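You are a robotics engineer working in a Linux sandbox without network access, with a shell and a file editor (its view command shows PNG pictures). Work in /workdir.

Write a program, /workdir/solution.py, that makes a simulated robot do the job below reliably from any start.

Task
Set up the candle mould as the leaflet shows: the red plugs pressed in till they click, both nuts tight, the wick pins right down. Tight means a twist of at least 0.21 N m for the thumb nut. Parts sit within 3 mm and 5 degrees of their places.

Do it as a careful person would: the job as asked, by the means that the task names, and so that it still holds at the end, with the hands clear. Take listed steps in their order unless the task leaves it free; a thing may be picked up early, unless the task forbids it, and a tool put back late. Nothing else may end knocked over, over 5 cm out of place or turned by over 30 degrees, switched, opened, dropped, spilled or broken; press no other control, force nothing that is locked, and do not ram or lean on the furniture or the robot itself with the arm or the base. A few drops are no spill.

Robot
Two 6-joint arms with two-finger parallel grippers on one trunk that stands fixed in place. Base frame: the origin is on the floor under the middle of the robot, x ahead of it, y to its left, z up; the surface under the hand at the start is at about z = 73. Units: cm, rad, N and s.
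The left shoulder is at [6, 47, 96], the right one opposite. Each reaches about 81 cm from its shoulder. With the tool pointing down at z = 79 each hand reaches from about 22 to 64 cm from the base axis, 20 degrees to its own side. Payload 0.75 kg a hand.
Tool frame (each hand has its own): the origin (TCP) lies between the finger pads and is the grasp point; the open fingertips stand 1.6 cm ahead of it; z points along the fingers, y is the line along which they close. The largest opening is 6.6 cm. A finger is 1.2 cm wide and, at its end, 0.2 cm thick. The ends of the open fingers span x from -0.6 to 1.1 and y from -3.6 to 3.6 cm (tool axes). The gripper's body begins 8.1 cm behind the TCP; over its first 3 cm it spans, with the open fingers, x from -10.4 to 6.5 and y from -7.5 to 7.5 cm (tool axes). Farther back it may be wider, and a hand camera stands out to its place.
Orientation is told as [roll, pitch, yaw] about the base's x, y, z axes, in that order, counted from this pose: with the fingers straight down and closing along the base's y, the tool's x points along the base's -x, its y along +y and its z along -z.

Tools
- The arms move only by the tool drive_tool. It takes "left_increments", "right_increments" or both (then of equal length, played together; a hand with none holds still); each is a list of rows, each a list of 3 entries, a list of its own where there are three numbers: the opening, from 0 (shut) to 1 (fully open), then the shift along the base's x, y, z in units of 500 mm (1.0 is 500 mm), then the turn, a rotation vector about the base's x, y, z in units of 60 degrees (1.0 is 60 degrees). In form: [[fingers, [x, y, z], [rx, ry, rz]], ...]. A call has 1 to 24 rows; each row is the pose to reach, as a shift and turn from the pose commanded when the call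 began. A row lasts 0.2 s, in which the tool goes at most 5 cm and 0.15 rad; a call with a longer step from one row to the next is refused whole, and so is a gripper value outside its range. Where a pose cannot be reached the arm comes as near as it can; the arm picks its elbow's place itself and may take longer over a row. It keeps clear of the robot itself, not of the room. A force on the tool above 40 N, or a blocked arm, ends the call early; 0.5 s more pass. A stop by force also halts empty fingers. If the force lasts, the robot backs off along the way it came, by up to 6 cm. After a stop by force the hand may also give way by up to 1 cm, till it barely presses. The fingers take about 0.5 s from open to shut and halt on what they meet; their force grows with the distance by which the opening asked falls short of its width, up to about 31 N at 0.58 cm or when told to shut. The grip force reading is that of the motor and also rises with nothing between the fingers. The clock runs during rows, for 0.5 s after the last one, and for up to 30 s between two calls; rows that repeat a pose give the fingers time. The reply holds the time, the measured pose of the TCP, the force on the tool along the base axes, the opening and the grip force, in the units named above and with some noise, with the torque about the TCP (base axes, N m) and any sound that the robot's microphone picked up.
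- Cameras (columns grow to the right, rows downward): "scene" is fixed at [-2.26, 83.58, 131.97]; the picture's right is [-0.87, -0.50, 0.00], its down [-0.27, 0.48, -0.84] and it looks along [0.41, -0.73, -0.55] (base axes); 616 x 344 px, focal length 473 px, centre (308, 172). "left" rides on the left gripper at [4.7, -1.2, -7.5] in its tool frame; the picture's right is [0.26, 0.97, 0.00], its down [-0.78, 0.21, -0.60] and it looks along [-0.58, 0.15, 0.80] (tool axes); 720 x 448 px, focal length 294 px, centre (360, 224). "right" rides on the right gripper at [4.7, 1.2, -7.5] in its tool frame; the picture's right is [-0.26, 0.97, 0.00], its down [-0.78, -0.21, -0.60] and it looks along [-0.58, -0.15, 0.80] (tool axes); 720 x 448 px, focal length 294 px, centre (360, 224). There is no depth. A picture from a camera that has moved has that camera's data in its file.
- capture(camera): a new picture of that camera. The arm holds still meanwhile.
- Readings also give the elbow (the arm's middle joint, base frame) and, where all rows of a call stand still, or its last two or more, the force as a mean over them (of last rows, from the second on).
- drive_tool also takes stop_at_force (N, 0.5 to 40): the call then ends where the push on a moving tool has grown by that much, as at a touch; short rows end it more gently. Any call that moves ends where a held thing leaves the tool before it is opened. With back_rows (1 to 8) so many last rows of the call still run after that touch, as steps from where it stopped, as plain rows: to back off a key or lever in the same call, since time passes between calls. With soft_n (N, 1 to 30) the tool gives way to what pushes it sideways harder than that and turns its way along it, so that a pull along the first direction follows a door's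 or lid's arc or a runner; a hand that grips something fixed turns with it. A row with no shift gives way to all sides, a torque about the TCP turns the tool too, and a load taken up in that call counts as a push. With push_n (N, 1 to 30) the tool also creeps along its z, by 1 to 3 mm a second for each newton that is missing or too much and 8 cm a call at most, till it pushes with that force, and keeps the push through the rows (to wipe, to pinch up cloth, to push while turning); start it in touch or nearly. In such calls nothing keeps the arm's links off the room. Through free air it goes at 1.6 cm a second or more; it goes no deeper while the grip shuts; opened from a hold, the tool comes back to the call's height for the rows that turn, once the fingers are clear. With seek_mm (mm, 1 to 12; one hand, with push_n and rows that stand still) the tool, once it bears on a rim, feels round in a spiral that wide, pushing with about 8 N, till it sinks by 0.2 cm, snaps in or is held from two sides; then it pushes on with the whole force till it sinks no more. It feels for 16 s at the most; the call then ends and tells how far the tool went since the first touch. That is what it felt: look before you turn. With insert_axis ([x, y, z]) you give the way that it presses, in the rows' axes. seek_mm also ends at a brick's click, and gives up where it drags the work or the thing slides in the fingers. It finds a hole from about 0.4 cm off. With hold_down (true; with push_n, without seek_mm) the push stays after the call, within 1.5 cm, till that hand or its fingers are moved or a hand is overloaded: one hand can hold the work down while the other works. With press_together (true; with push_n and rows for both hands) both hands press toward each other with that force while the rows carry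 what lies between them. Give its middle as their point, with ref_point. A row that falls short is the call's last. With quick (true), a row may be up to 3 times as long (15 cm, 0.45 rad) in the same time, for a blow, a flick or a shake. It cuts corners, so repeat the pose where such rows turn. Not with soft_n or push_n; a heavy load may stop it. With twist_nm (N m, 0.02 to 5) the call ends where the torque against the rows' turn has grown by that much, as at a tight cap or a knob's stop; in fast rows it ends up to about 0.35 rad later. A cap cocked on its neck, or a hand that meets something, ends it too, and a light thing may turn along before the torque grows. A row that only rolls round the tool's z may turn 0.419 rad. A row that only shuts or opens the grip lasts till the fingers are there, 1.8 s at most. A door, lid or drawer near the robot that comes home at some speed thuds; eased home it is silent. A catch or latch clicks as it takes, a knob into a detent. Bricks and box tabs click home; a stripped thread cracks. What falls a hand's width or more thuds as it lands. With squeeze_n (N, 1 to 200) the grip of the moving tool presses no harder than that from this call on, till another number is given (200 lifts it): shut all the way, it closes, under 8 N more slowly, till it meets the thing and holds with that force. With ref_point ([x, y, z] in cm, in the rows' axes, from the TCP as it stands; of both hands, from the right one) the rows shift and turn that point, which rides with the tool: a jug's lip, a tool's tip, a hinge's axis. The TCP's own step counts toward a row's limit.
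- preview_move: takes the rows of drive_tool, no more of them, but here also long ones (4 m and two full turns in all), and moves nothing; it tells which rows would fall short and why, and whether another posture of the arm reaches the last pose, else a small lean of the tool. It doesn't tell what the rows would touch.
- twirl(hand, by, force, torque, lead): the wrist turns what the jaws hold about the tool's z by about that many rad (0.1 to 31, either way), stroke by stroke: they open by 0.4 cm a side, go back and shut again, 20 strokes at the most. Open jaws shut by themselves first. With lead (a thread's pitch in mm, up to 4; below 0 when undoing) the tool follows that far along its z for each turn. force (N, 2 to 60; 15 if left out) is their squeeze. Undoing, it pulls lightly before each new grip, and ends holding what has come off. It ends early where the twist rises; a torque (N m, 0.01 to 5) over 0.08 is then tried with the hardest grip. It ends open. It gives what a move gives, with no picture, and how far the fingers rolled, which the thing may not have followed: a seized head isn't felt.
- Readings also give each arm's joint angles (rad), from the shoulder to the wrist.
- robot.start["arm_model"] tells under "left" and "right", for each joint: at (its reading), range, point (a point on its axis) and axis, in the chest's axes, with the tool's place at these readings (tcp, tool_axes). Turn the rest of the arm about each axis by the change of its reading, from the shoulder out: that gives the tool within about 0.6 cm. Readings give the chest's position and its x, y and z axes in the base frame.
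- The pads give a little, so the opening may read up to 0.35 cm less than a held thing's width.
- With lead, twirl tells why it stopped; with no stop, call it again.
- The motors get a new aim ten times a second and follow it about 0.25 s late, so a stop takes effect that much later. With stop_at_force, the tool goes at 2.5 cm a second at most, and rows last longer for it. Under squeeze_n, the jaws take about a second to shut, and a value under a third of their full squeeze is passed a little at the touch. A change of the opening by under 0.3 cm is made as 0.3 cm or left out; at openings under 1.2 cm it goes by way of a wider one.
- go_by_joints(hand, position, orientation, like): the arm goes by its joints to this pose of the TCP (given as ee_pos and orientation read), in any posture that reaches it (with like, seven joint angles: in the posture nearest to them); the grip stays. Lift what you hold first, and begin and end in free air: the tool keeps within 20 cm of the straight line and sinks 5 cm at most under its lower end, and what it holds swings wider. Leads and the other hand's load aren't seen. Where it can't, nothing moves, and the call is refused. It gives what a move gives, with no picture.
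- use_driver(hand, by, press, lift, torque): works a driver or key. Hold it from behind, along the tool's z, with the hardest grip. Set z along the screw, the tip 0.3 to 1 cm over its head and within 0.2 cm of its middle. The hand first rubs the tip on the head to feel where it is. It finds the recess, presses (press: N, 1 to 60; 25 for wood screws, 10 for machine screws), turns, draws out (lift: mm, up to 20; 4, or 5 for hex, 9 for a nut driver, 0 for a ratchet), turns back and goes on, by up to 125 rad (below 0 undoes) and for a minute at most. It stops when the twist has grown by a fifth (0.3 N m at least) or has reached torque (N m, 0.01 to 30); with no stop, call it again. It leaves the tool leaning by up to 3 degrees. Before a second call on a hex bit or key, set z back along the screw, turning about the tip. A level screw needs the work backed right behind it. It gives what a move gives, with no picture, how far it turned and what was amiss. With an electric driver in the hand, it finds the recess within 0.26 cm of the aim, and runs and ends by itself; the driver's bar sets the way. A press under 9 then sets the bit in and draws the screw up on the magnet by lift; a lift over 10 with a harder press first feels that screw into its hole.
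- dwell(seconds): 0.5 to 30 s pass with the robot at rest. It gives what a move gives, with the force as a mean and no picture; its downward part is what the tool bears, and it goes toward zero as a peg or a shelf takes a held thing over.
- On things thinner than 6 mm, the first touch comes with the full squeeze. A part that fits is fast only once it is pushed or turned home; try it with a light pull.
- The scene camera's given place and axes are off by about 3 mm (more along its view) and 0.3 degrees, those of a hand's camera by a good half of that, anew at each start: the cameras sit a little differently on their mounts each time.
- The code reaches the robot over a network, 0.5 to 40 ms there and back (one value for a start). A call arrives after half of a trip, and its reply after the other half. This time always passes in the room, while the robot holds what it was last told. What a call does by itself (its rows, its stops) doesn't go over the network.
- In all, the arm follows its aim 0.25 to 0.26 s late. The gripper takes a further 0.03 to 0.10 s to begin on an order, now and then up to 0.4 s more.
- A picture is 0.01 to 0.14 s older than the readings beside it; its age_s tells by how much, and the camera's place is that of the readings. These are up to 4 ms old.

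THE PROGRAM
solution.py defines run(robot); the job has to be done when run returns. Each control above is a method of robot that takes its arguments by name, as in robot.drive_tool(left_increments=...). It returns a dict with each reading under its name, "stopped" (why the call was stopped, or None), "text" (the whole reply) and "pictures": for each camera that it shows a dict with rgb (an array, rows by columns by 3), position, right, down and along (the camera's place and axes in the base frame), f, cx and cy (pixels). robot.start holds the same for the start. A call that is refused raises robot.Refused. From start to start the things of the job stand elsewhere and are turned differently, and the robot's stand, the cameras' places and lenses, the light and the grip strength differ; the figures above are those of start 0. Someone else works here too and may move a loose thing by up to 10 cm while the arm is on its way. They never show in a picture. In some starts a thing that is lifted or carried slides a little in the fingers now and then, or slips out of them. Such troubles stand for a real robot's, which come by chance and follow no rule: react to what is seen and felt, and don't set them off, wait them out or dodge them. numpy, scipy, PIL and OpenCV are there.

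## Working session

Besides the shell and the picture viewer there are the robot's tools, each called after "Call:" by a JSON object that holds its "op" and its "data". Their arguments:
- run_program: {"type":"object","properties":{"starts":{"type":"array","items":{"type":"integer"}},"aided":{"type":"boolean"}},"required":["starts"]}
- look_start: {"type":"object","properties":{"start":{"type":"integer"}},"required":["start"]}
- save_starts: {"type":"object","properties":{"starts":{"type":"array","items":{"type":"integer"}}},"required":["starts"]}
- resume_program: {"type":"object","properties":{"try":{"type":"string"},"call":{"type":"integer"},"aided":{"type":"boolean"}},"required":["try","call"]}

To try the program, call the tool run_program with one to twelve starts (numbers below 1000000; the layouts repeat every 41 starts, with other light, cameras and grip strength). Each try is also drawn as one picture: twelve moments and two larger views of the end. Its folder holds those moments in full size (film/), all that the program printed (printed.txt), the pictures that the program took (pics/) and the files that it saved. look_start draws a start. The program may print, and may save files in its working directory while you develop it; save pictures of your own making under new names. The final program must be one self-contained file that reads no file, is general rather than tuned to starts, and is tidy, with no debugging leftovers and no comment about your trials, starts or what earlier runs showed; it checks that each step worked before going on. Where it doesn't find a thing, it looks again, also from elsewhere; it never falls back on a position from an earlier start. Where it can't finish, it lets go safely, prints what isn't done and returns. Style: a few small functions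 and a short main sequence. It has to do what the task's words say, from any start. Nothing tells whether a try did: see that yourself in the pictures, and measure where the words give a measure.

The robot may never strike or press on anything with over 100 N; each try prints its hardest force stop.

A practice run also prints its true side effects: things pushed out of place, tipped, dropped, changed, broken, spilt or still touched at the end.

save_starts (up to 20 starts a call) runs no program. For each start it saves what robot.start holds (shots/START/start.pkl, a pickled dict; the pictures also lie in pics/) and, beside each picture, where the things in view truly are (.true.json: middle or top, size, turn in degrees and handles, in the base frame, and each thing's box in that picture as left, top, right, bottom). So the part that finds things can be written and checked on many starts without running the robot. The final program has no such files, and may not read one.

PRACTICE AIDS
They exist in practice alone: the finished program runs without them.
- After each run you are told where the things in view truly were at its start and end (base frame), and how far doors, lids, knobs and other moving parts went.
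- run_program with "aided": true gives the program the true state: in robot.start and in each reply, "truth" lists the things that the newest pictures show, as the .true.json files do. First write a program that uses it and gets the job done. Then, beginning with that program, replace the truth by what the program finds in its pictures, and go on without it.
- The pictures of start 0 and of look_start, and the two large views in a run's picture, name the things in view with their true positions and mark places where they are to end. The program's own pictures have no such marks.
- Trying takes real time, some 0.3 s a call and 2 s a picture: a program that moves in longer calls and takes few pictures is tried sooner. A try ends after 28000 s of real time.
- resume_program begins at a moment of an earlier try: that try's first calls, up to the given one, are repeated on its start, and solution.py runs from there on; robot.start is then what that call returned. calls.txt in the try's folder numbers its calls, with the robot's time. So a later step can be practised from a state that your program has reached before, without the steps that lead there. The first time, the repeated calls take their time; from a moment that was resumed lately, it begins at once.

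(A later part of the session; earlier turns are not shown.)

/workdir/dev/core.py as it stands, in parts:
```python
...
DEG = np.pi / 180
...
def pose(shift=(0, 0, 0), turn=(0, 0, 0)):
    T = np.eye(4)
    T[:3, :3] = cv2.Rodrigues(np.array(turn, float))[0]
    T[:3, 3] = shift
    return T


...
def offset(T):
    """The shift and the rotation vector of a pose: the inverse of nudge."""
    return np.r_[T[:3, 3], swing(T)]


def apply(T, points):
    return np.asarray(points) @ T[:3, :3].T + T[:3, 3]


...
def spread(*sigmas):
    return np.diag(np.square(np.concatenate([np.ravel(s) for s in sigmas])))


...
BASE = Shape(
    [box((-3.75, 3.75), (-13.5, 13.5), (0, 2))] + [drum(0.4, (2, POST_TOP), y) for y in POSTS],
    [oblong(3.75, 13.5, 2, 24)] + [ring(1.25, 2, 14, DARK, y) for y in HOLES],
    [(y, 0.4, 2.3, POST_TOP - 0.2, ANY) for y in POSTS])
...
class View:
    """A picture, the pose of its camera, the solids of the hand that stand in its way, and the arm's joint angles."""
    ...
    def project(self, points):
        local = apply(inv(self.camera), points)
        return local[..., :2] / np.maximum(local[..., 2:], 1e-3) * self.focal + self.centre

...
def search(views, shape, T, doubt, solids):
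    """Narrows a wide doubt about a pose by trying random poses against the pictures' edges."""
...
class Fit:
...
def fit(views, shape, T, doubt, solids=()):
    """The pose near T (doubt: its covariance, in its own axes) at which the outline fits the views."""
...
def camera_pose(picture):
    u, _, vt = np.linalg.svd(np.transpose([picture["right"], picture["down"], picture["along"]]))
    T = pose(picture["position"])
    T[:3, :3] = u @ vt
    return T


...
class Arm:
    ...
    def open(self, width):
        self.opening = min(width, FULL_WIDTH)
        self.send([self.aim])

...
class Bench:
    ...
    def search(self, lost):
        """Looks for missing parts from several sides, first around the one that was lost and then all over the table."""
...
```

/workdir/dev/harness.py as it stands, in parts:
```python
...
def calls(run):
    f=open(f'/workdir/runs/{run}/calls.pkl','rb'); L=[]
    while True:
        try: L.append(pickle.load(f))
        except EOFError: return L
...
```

```bash
cd /workdir; ls runs | tail -20; ls runs/031_start157; cat runs/031_start157/printed.txt; ls runs/031_start157/pics | wc -l; cat dev/sheet.py; cat dev/plan.py
```

```text
030_start40
030_start59
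031_start124
031_start125
031_start126
031_start130
031_start132
031_start133
031_start134
031_start135
031_start142
031_start149
031_start157
031_start163
032_start124
032_start135
032_start157
033_start135
034_start135
035_start157
calls.txt
film
film.png
pics
printed.txt
solution.py
Trying again, since a plug is not where it was.
Not done: there is no way to bring a plug to its place. Still to be put in place: plugs, tubes, pan, bar, nuts, pins.
194
import sys,glob,cv2,numpy as np,os
# contact sheet from pics/: sheet.py RUN a b [w]
run,a,b=sys.argv[1],int(sys.argv[2]),int(sys.argv[3]); w=int(sys.argv[4]) if len(sys.argv)>4 else 480; ims=[]
for f in sorted(glob.glob(f'/workdir/runs/{run}/pics/*.png'),key=lambda f:int(os.path.basename(f).split('_')[0])):
    n=int(os.path.basename(f).split('_')[0])
    if a<=n<=b:
        im=cv2.resize(cv2.imread(f),(w,w*448//720),interpolation=cv2.INTER_AREA); cv2.putText(im,os.path.basename(f)[:-4],(5,18),0,.6,(0,255,255),2); ims.append(im)
c=1440//w
while len(ims)%c: ims.append(0*ims[0])
cv2.imwrite('/workdir/v/a.png',np.vstack([np.hstack(ims[i:i+c]) for i in range(0,len(ims),c)]))
"""offline planner test on all layouts"""
from core import *
import pickle,json,sys,time
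LEAF=json.load(open('leaf.json'))
HID={3:[(PLUGS,-19.4,30.6),(PLUGS,-19.1,20.3),(PANS,-15,1)],15:[(PLUGS,-19.5,25),(PANS,-17.5,0)],20:[(PLUGS,-19.5,25)],40:[(TUBES,23.4,-22.2)]}
def world(i,seed=0):
    s=pickle.load(open(f'../shots/{i}/start.pkl','rb'))
    class R: start=s
    j=Job(R); t=json.load(open(f'../shots/{i}/pics/000_scene.true.json'))['things']
    seen={}
    for c in ('scene','left','right'):
        for x in json.load(open(f'../shots/{i}/pics/000_{c}.true.json'))['things']: seen[x['name'],tuple(x['centre'])]=x
    t=list(seen.values())
    pins=[x['centre'] for x in t if x['name']=='wick pin']; bx=pins[0][0]-8; by=max(p[1] for p in pins)+19.4
    by=round(by/5)*5
    rng=np.random.default_rng(seed+i)
    for a in j.arms:
        side=np.sign(a.mount[1,3]); a.geometry.shoulder=pose((-bx,-by,-73))@a.mount; a.geometry.errors[:6]=rng.normal(0,np.array([.35,.3,.4,2.7,1.6,2])*DEG)*(seed>0)
        a.q=joints_for(pose((23, -4 * side, 8)) @ pointing(-0.2 * side, 0))
    j.fixtures=np.vstack([BASE.faces,STAND@pose((bx,by,73)),BLOCK.placed(flat(8,-24.5)),LEAFLET.placed(flat(*LEAF[str(i)][:2],0,LEAF[str(i)][2]))])
    K={'rubber plug':PLUGS,'mould tube':TUBES,'pouring pan':PANS,'wick bar':BARS,'thumb nut':NUTS}
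    for x in t:
        if x['name'] in K:
            k=K[x['name']]; j.parts.append(Part(k,flat(x['centre'][0]-bx,x['centre'][1]-by,0,(x['yaw']-90)*DEG*k.long)))
    for n in range(4): j.parts.append(Part(PINS,flat(8,-19.4-3.4*n,.5)))
    for k,x,y in HID.get(i,[]):
        if all(p.kind is not k or norm(p.pose[:2,3]-(x,y))>1 for p in j.parts): j.parts.append(Part(k,flat(x,y)))
    for k in KINDS:
        while len([p for p in j.parts if p.kind is k])<len(k.spots):
            n=len(j.parts); j.parts.append(Part(k,flat(-5-(n-14)*5,(-38 if k is TUBES else 40)))); print('   (made up',k.name,')')
    P=[p.pose[:2,3] for p in j.parts]; j.work_area=np.min(P,0),np.max(P,0)
    return j,(round(bx),by)
def go(i,seed=0):
    j,b=world(i,seed); log=[]; t0=time.time()
    def at(a,T): a.q=a.goal=a.geometry.joints(T)
    def trav(a,q,what):
        if q is None: log.append('!NOIK'+what); return
        p=a.route(q,j.obstacles(a),4 if a.held else 13)
        if p is None: log.append('!NOROUTE'+what)
        a.q=a.goal=q
    def move(c):
        a=c.hold.arm; k=c.part.kind; o=j.other(a); side=np.sign(o.mount[1,3]); rest=joints_for(pose((23,-4*side,8))@pointing(-.2*side,0))
        if abs(o.q-rest).max()>.05: trav(o,rest,'park')
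        G=c.hold.tool(); a.width=c.hold.grip.span; trav(a,a.geometry.joints(c.start@G@BACK),'pick'); a.held=c.part; a.grip=inv(G); a.width=k.width
        at(a,pose(UP*(rise(k,c.start)+HOVER))@c.start@G); trav(a,a.geometry.joints(pose(UP*(rise(k,c.end)+HOVER))@c.end@G),'bring')
        if k is PINS:
            target=c.end[:3,3]*(1,1,0)+UP*k.mouth; q=next(j.viewpoints(o,target,np.arctan2(*(target-o.geometry.root()[:3,3])[1::-1]),45*DEG,24),None); trav(o,q,'helper')
        a.held=None; a.width=c.hold.grip.span; c.part.pose=c.end; c.part.waiting=True; at(a,c.end@G@BACK)
        log.append('%s%s%d%s(%.1f)'%(k.name[:2],a.side[0].upper(),round(c.hold.tilt/DEG),('s%d'%c.hold.grip.point[1] if c.hold.grip.point[1] else '')+'T'*(c.hold.grip not in k.grips)+('' if on_mould(c.end) else '->%d,%d'%tuple(c.end[:2,3])),c.cost)); return True
    j.move=move
    def shove(part):
        j.approach=lambda h,T: log.append('SHOVE'+h.arm.side[0]); j.let_go=lambda *a:0
        pts=[]
        for a in j.arms: a.settle=lambda T,*x: pts.append(T); a.glide=lambda T,**k: pts.append(T)
        j.find_anew=lambda p: setattr(p,'pose',pose((pts[1]-pts[0])[:3,3]*(1-1.1/norm((pts[1]-pts[0])[:3,3])))@p.pose)
        return Job.shove(j,part)
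    j.shove=shove
    try:
        for k in KINDS:
            j.step(k)
            if k is NUTS:
                for p in [p for p in j.parts if p.kind is NUTS]: n=Nut(j,p); log.append('[%s%d:%d]'%(n.arm.side[0],n.hold.tilt/DEG+.5,(len(n.path)-1)*7.5))
    except Trouble as e: log.append('FAIL '+str(e))
    print(i,b,'%.0fs'%(time.time()-t0),' '.join(log),flush=True)
if __name__=='__main__':
    for i in eval(sys.argv[1]): go(i,int(sys.argv[2]) if len(sys.argv)>2 else 0)
```

View /workdir/runs/031_start157/film.png

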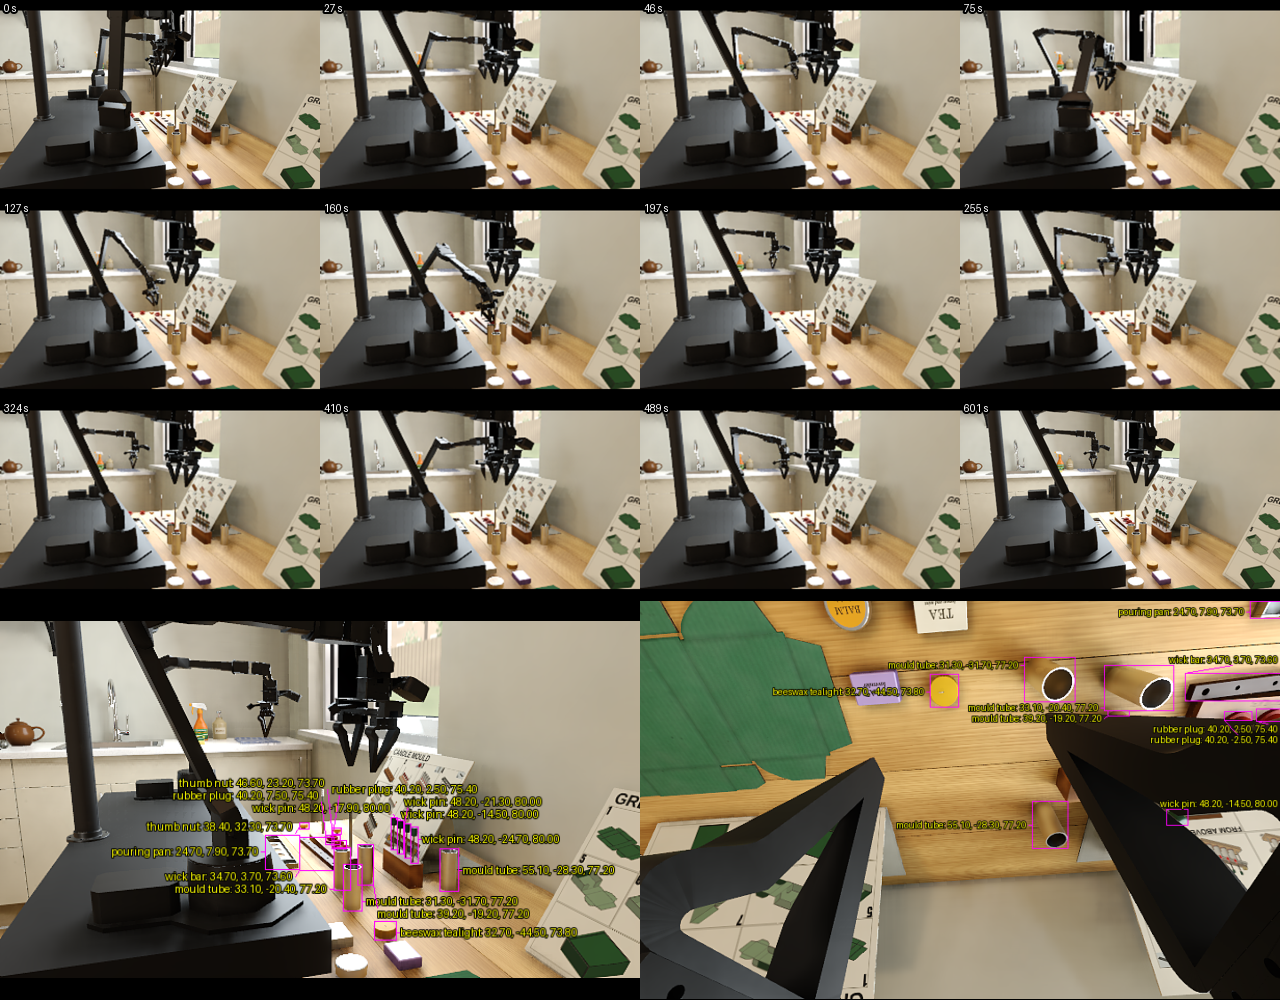

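```bash
cd /workdir; ls runs/031_start157/pics | grep png | tr '\n' ' '; cat runs/031_start157/pics/$(ls runs/031_start157/pics | grep json | tail -1); cat runs/032_start157/printed.txt | head -50; cat runs/035_start157/printed.txt | head -30
```

```text
000_left.png 000_right.png 000_scene.png 008_left.png 010_left.png 013_left.png 015_left.png 018_left.png 020_left.png 023_left.png 025_left.png 028_left.png 030_left.png 033_left.png 035_left.png 039_right.png 041_right.png 044_right.png 046_right.png 049_right.png 051_right.png 054_right.png 056_right.png 059_right.png 061_right.png 064_right.png 066_right.png 071_left.png 081_left.png 088_left.png 097_left.png 100_left.png 103_left.png 105_left.png 108_left.png 113_right.png 116_right.png 118_right.png 123_left.png 125_left.png 127_left.png 130_left.png 132_left.png 134_left.png 136_left.png 139_left.png 141_left.png 143_left.png 145_left.png 149_right.png 151_right.png 153_right.png 155_right.png 157_right.png 160_right.png 162_right.png 164_right.png 166_right.png 169_right.png 171_right.png 175_left.png 184_left.png 195_left.png 198_left.png 206_left.png 216_left.png 220_left.png 222_left.png 224_left.png 230_right.png 232_right.png 234_right.png 239_left.png 241_left.png 243_left.png 245_left.png 247_left.png 249_left.png 251_left.png 253_left.png 256_left.png 258_left.png 260_left.png 263_right.png 265_right.png 267_right.png 269_right.png 271_right.png 274_right.png 276_right.png 278_right.png 280_right.png 282_right.png 284_right.png 289_left.png 291_left.png 293_left.png {"position": [31.81, 5.63, 107.3], "right": [-0.2666, 0.9633, -0.0287], "down": [0.7958, 0.2369, 0.5572], "along": [0.5436, 0.1257, -0.8299], "f": 293.7, "cx": 360.0, "cy": 224.0, "age_s": 0.03}
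['taken']
[([24.1, 34.0, 74.2], 0), ([18.5, 25.9, 74.2], 0), ([32.2, 32.4, 74.2], 0), ([40.2, -2.5, 75.4], 0)]
```

```bash
cd /workdir/dev; python sheet.py 031_start157 236 262 480
```

```text
(no output)
```

View /workdir/v/a.png

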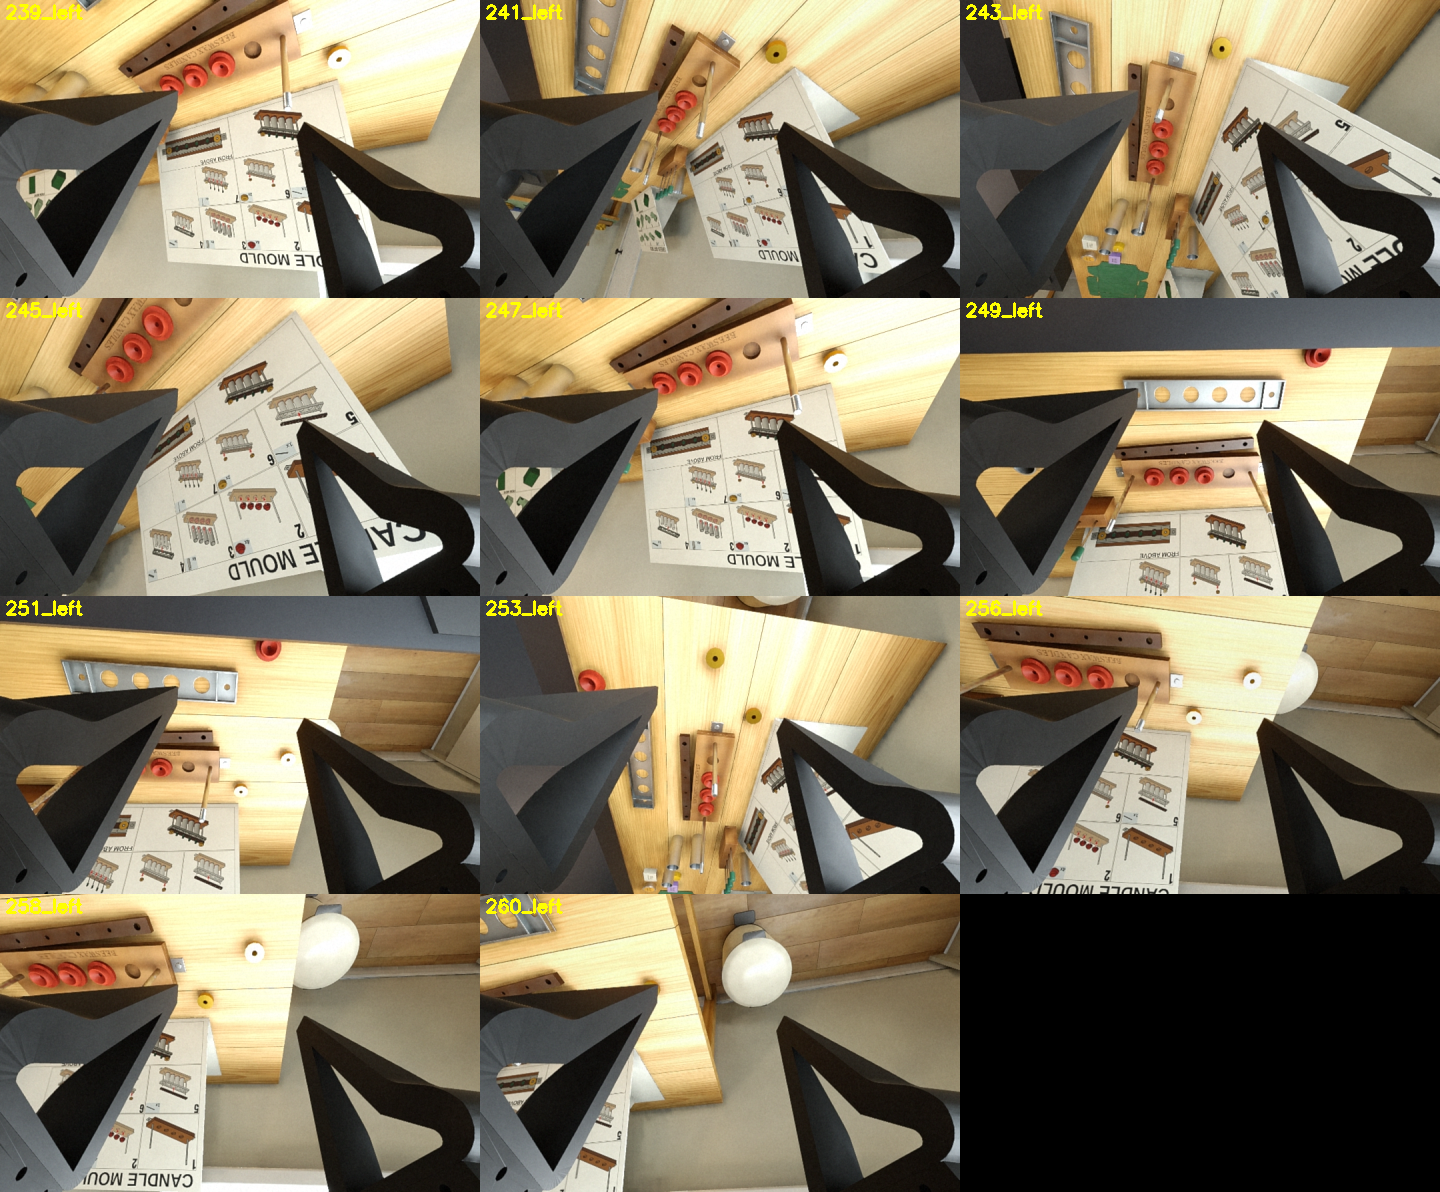

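```bash
cd /workdir/dev; cat > t50.py <<'EOF'
from core import *
import json,sys
from PIL import Image
run='031_start157'; bx,by=40.2,5
def load(n):
    j=json.load(open(f'../runs/{run}/pics/{n}.json')); j['rgb']=np.array(Image.open(f'../runs/{run}/pics/{n}.png').convert('RGB'))
    cam=pose((-bx,-by,-73))@camera_pose(j)
    v=View(j,cam,np.zeros((0,16,4)))
    best=max((fit([v],BASE,np.eye(4),spread([1.5,1.5,2],[3*DEG]*3)) for _ in range(4)),key=Fit.merit)
    print(n,best.match,best.count,offset(best.pose).round(2))
    v.camera=inv(best.pose)@cam
    print('  cam',(v.camera[:3,3]+(bx,by,73)).round(1))
    return v
ims=[]
for n in sys.argv[1:]:
    v=load(n); im=cv2.resize(v.rgb[...,::-1].copy(),None,fx=2,fy=2,interpolation=cv2.INTER_CUBIC)
    for (x,z),c in {(18.2,83):(0,255,0),(18.2,79):(255,255,0),(18.2,76):(0,255,255),(18.2,73):(255,0,255)}.items():
        P=np.array([(x-bx,y-by,z-73) for y in np.arange(-40,45,1.5)])
        loc=apply(inv(v.camera),P)
        for p in v.project(P[loc[:,2]>1]):
            if abs(p).max()<3000: cv2.circle(im,tuple(np.int32(p*2+.5)),1,c,-1)
    p=v.project(np.array([(18.5-bx,25.9-by,2.35)]))[0]; cv2.circle(im,tuple(np.int32(p*2+.5)),2,(255,255,255),-1)
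    ims.append(im)
cv2.imwrite('../v/a.png',np.vstack(ims))
EOF
python t50.py 243_left 249_left
```

```text
243_left 0.6920069774415161 171 [ 0.05 -1.52  0.9  -0.05  0.03  0.04]
  cam [ 41.8  27.9 107. ]
249_left 0.8089373628371845 174 [-1.22 -0.12 -0.56 -0.03  0.04  0.04]
  cam [ 17.9   5.4 108.2]
```

View /workdir/v/a.png

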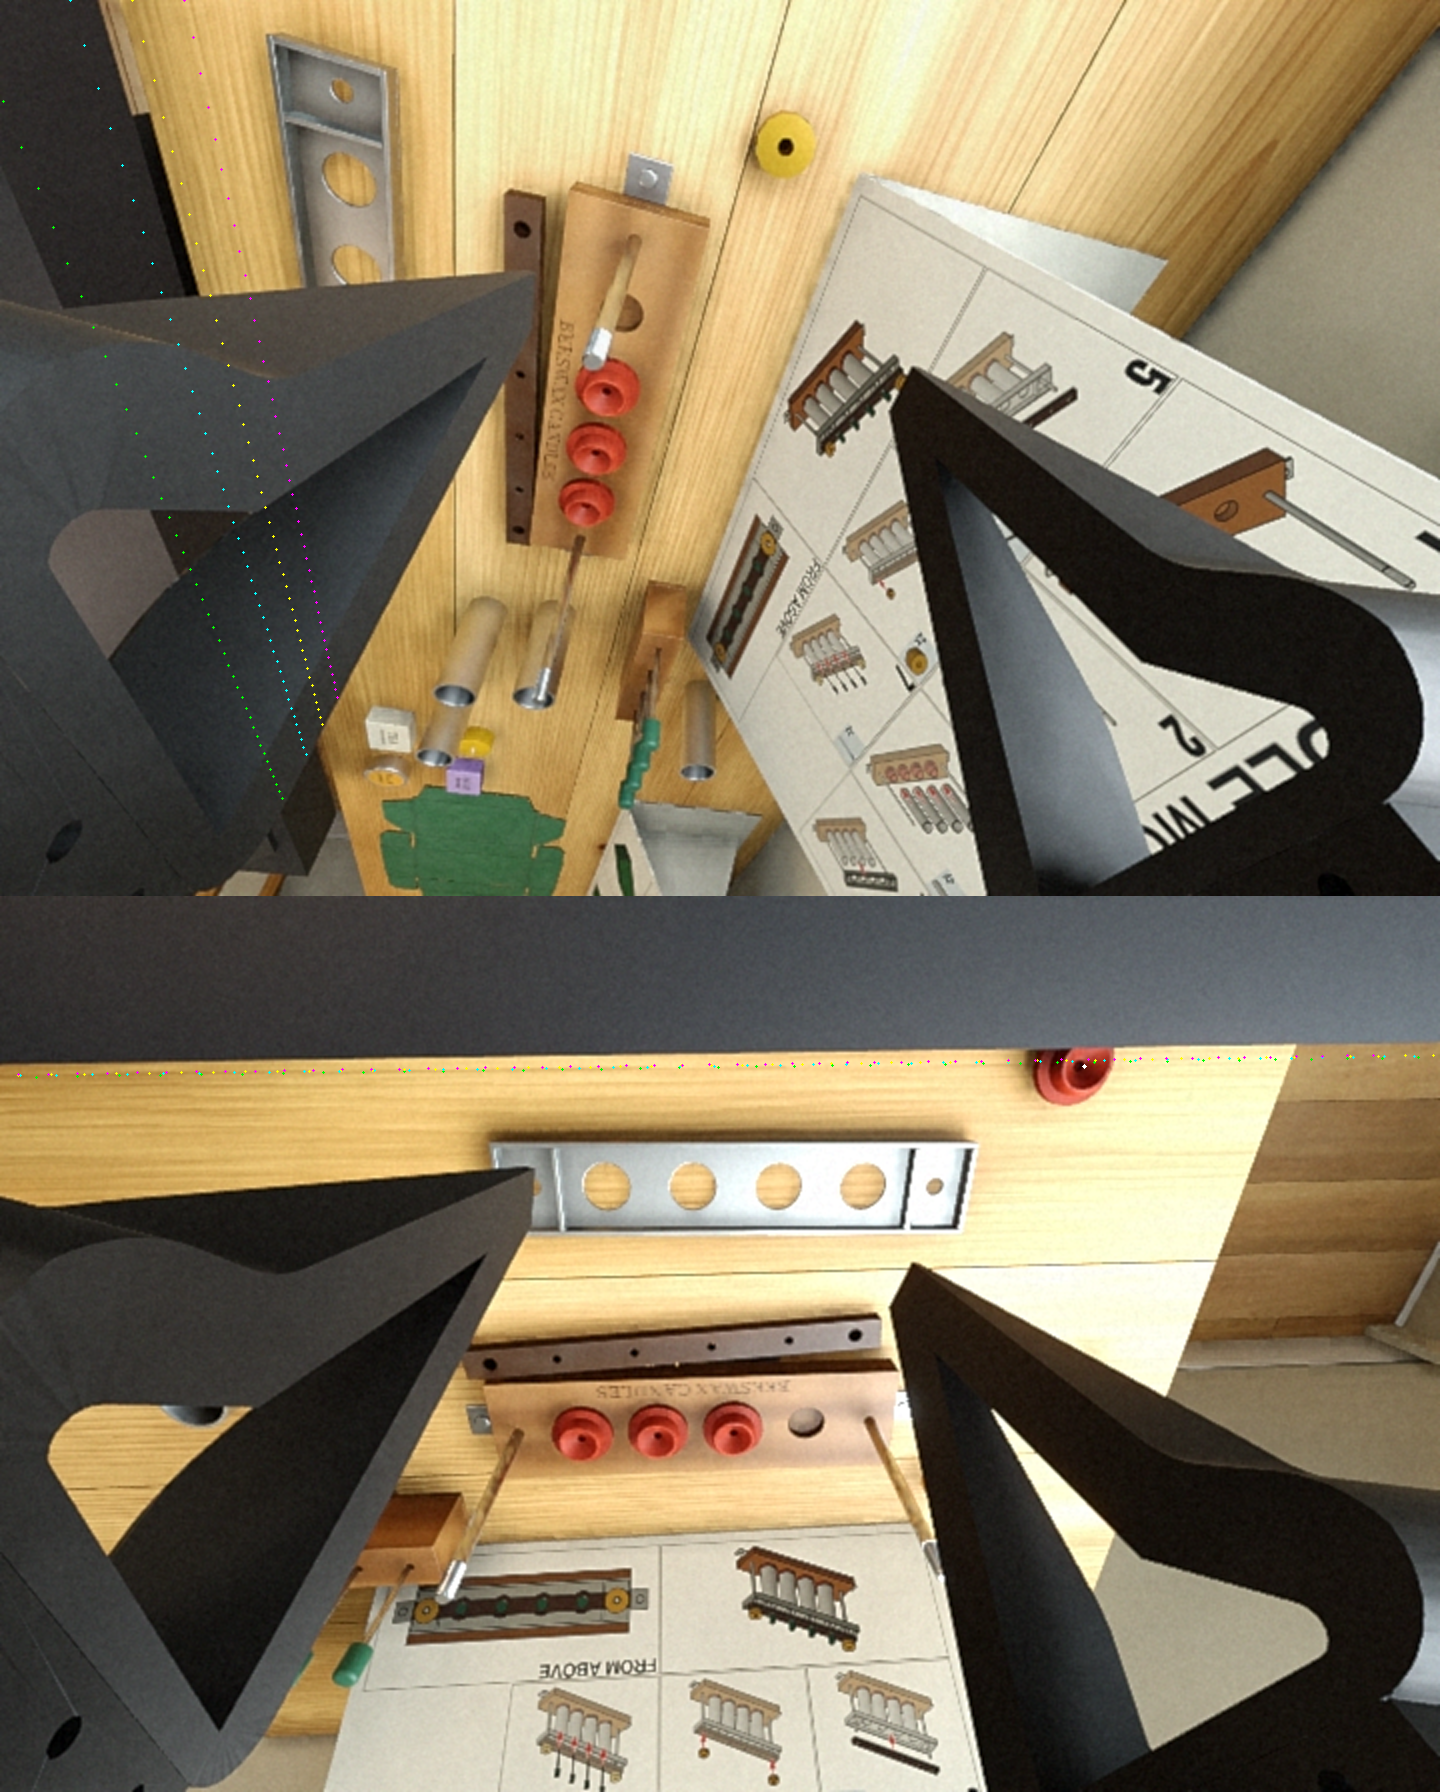

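```bash
cd /workdir/dev; cat sol_full.py; cat ed.py; python - <<'EOF'
import glob,pickle,collections,re
C=collections.Counter(); 
for f in sorted(glob.glob('../runs/0[23]*/calls.pkl')):
    try: calls=pickle.load(open(f,'rb'))
    except Exception as e: continue
    for c in calls:
        s=str(c)
        if 'heard:' in s:
            name=c[0] if isinstance(c,(tuple,list)) else '?'
            C[(str(name)[:20],re.search(r'heard:([^\\]*)',s).group(1)[:60])]+=1
for k,v in C.most_common(30): print(v,k)
print(str(calls[100])[:1500])
EOF
```

```text
import os
for v in ('OMP_NUM_THREADS','OPENBLAS_NUM_THREADS'): os.environ[v]='1'
import sys; sys.path.insert(0,'/workdir/dev')
import core, traceback
from harness import *
cv2.setNumThreads(1)
def run(robot):
    r=Rec(robot); so=sys.stdout; sys.stdout=open('log.txt','w',buffering=1)
    try: core.run(r)
    except Exception: print('CRASH',traceback.format_exc()[-700:])
    finally:
        sys.stdout=so
        print(''.join(l for l in open('log.txt') if not l.startswith((' ','=','left','right','leaflet'))))
def sub(f,a,b,n=1):
    s=open(f).read(); assert s.count(a)>=1,(f,a); assert n==0 or s.count(a)==n,(f,a,s.count(a)); open(f,'w').write(s.replace(a,b))
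def between(f,a,b,new):
    s=open(f).read(); assert s.count(a)==1,(f,a,s.count(a)); i=s.index(a); k=s.index(b,i); open(f,'w').write(s[:i]+new+s[k:])
A,B,C,D,P,J=['/workdir/src/'+n+'.py' for n in('a_geo','b_see','c_arm','d_bench','e_plan','f_job')]Traceback (most recent call last):
  File "<stdin>", line 12, in <module>
IndexError: tuple index out of range
```

```bash
cd /workdir/dev; cat harness.py; cat t47.py
```

```text
import pickle,cv2,time,numpy as np
np.set_printoptions(precision=2,suppress=True,linewidth=200)
def pack(r):
    r=dict(r)
    if r.get('pictures'): r['pictures']={k:dict(p,rgb=cv2.imencode('.png',p['rgb'],[cv2.IMWRITE_PNG_COMPRESSION,1])[1]) for k,p in r['pictures'].items()}
    return r
def unpack(r):
    r=dict(r)
    if r.get('pictures'): r['pictures']={k:dict(p,rgb=cv2.imdecode(p['rgb'],1)) for k,p in r['pictures'].items()}
    return r
import os,core
def now():
    open('tick','w').write('x'); return os.stat('tick').st_mtime
class Rec:
    """records all calls"""
    def __init__(s,robot,n=0):
        s.robot=robot; s.start=robot.start; s.Refused=robot.Refused; s.f=open('calls.pkl','wb'); s.n=n; s.t={}; s.last=now(); s.truth=s.start.get('truth')
        pickle.dump(('start',{},pack(s.start)),s.f)
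    def nut(s,j,arm,nut,hold,tag,truth=False):
        P=arm.tool()@np.linalg.inv(hold.tool()); r=arm.reply; h=arm.side
        print('     ',tag,r['time_s'],(P[:3,3]-(0,nut.pose[1,3],13.73)).round(2),round(core.heading(P)/core.DEG),'F',r[h+'_contact_force'],'T',r[h+'_ft_torque'],arm.width,r[h+'_finger_force'],'clicks',j.clicks(),sum(a.heard.count('pop') for a in j.arms),end=' ')
        if truth and s.truth:
            s.capture(camera=h); print([(t['centre'][2],t['yaw']) for t in s.truth if t['name']=='thumb nut' and t['centre'][2]>76],end='')
        print()
    def checkpoint(s,j,name,extra): j.extra=extra; save(j,name)
    def tell(s,j,arm,P,kind=None):
        kind=kind or arm.held.kind; name,h={'plug':('rubber plug',1.2),'tube':('mould tube',4.25),'pan':('pouring pan',.7),'bar':('wick bar',.6),'nut':('thumb nut',.75),'pin':('wick pin',6.5)}[kind.name]
        a=j.arms[0]; o=(a.mount[:3,3]-a.geometry.root()[:3,3]); o=np.array([round((o[0]-.2)/5)*5+.2,round(o[1]/5)*5,73])
        c=core.apply(P,(0,0,h)); t=[x for x in s.truth if x['name']==name]
        if not t: return
        x=min(t,key=lambda x:np.linalg.norm(np.array(x['centre'])-o-c)); print('         true-est',((np.array(x['centre'])-o-c)*10).round(1),x['yaw'],x['tilt'])
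    def __getattr__(s,name):
        def call(**k):
            t=now(); a=s.t.setdefault('cpu',[0,0]); a[1]+=t-s.last; r=getattr(s.robot,name)(**k); s.n+=1; a=s.t.setdefault(name,[0,0]); a[0]+=1; s.last=now(); a[1]+=s.last-t
            if r.get('truth'): s.truth=r['truth']
            pickle.dump((name,k,pack(r)),s.f); s.f.flush(); return r
        return call
def calls(run):
    f=open(f'/workdir/runs/{run}/calls.pkl','rb'); L=[]
    while True:
        try: L.append(pickle.load(f))
        except EOFError: return L
class End(BaseException): pass
class Replay:
    class Refused(Exception): pass
    def __init__(s,run,n=0):
        s.L=calls(run); s.start=unpack(s.L[0][2]); s.n=n; s.k=0; s.truth=None
    def __getattr__(s,name):
        def call(**k):
            s.k+=1; s.n+=1
            if s.k>=len(s.L) or s.L[s.k][0]!=name: raise End(f'{s.k} {name}')
            r=unpack(s.L[s.k][2]); s.truth=r.get('truth') or s.truth; return r
        return call
import io,core
NAMES=['PLUGS','TUBES','PANS','BARS','NUTS','PINS']
class P(pickle.Pickler):
    def persistent_id(s,o):
        if isinstance(o,(Rec,Replay)): return 'robot'
        if isinstance(o,core.Kind): return NAMES[core.KINDS.index(o)]
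def save(job,name):
    P(open(f'state_{name}.pkl','wb')).dump((job,job.robot.n)); print('== checkpoint',name,'call',job.robot.n,'t',max(a.reply['time_s'] for a in job.arms),{k:(v[0],round(v[1])) for k,v in job.robot.t.items()})
def restore(run,name,robot):
    class U(pickle.Unpickler):
        def persistent_load(s,i): return robot if i=='robot' else getattr(core,i)
    job,n=U(open(f'/workdir/runs/{run}/state_{name}.pkl','rb')).load(); robot.n=n; return job
def extra(r): return [l for l in r['text'].split('\n') if not l.startswith(('left_','right_','time','chest'))]
class Dropper(Rec):
    """lets the held part fall in the middle of a move, to practise the recovery"""
    row=None
    def drive_tool(s,**k):
        call=Rec.__getattr__(s,'drive_tool'); key=[x for x in k if x.endswith('increments')][0]; rows=k[key]
        if s.row is None or rows[0][0]>0 or 'squeeze_n' in k: return call(**k)
        if len(rows)<=s.row+1: s.row=max(0,s.row-len(rows)); return call(**k)
        call(**{key:[[1.0*(i>=s.row),*r[1:]] for i,r in enumerate(rows[:s.row+4])]}); s.row=None
        r=call(**{key:[[0,[0,0,0],[0,0,0]]]}); r['stopped']='dropped on purpose'; return r
class Loose(Replay):
    """replays the pictures in order, whatever moves are asked for"""
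    def __getattr__(s,name):
        def call(**k):
            L=s.L; c=s.k+1
            while c<len(L) and L[c][0]!='capture': c+=1
            if c>=len(L): raise End('end')
            if name=='capture':
                while L[c+1][0]=='capture' and L[c+1][1]==L[c][1]: c+=1
                assert L[c][1]['camera']==k['camera'],(c,k); s.k=s.n=c; r=unpack(L[c][2]); s.truth=r.get('truth') or s.truth; return r
            side=k.get('hand') or [x for x in k if x.endswith('increments')][0][:-11]
            if L[c][1]['camera']!=side or name=='go_by_joints':
                c=[i for i in range(s.k+1,c) if side+'_ee_pos' in L[i][2] and (L[i][1].get('hand')==side or side+'_increments' in L[i][1])] or [i for i in range(s.k+1) if side+'_ee_pos' in L[i][2]]
                return dict(L[c[0 if name=='go_by_joints' else -1]][2],stopped=None)
            while side+'_increments' not in L[c][1]: c-=1
            return dict(L[c][2],stopped=None)
        return call
import sys
from harness import *
L=calls(sys.argv[1])
for n in range(int(sys.argv[2]),int(sys.argv[3])):
    name,k,r=L[n]; side='left' if 'left_ee_pos' in r else 'right'
    inc=[b for a,b in k.items() if a.endswith('increments')]
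    tr=[(t['centre'],t['tilt']) for t in r.get('truth') or [] if t['name']==sys.argv[4]] if len(sys.argv)>4 and name=='capture' else ''
    print(n,name,side,len(inc[0]) if inc else '',(round(inc[0][-1][0]*6.6,2),np.round(np.array(inc[0][-1][1])*50,2).tolist()) if inc else '',k.get('squeeze_n',''),r.get(side+'_ee_pos'),r.get(side+'_contact_force'),r.get(side+'_grip_width'),r.get(side+'_finger_force'),[l for l in extra(r) if 'heard' in l or 'stop' in l],tr)
```

```bash
cd /workdir/dev; python - <<'EOF'
import glob,pickle,collections,re,os
from harness import calls
C=collections.Counter(); E=collections.Counter()
for f in sorted(glob.glob('../runs/0[23]*/calls.pkl'))[-60:]:
    run=f.split('/')[2]
    try: L=calls(run)
    except Exception as e: continue
    for name,k,r in L:
        t=r.get('text','')
        if 'heard:' in t: C[(name,t.partition('heard:')[2].split('\n')[0][:70])]+=1
for k,v in C.most_common(30): print(v,k)
for f in glob.glob('../runs/0[23]*/log.txt'):
    last=None
    for l in open(f):
        m=re.match(r'\s+(22|26|30|34) \[',l)
        if m: last=m.group(1)
        elif last: E[last]+=1; last=None
print(E)
EOF
```

```text
171 ('drive_tool', ' snap')
59 ('drive_tool', ' thud')
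6 ('drive_tool', ' thud, thud')
3 ('drive_tool', ' pop')
1 ('drive_tool', ' thud, thud, thud')
1 ('go_by_joints', ' thud, thud')
Counter({'22': 189, '26': 24})
```

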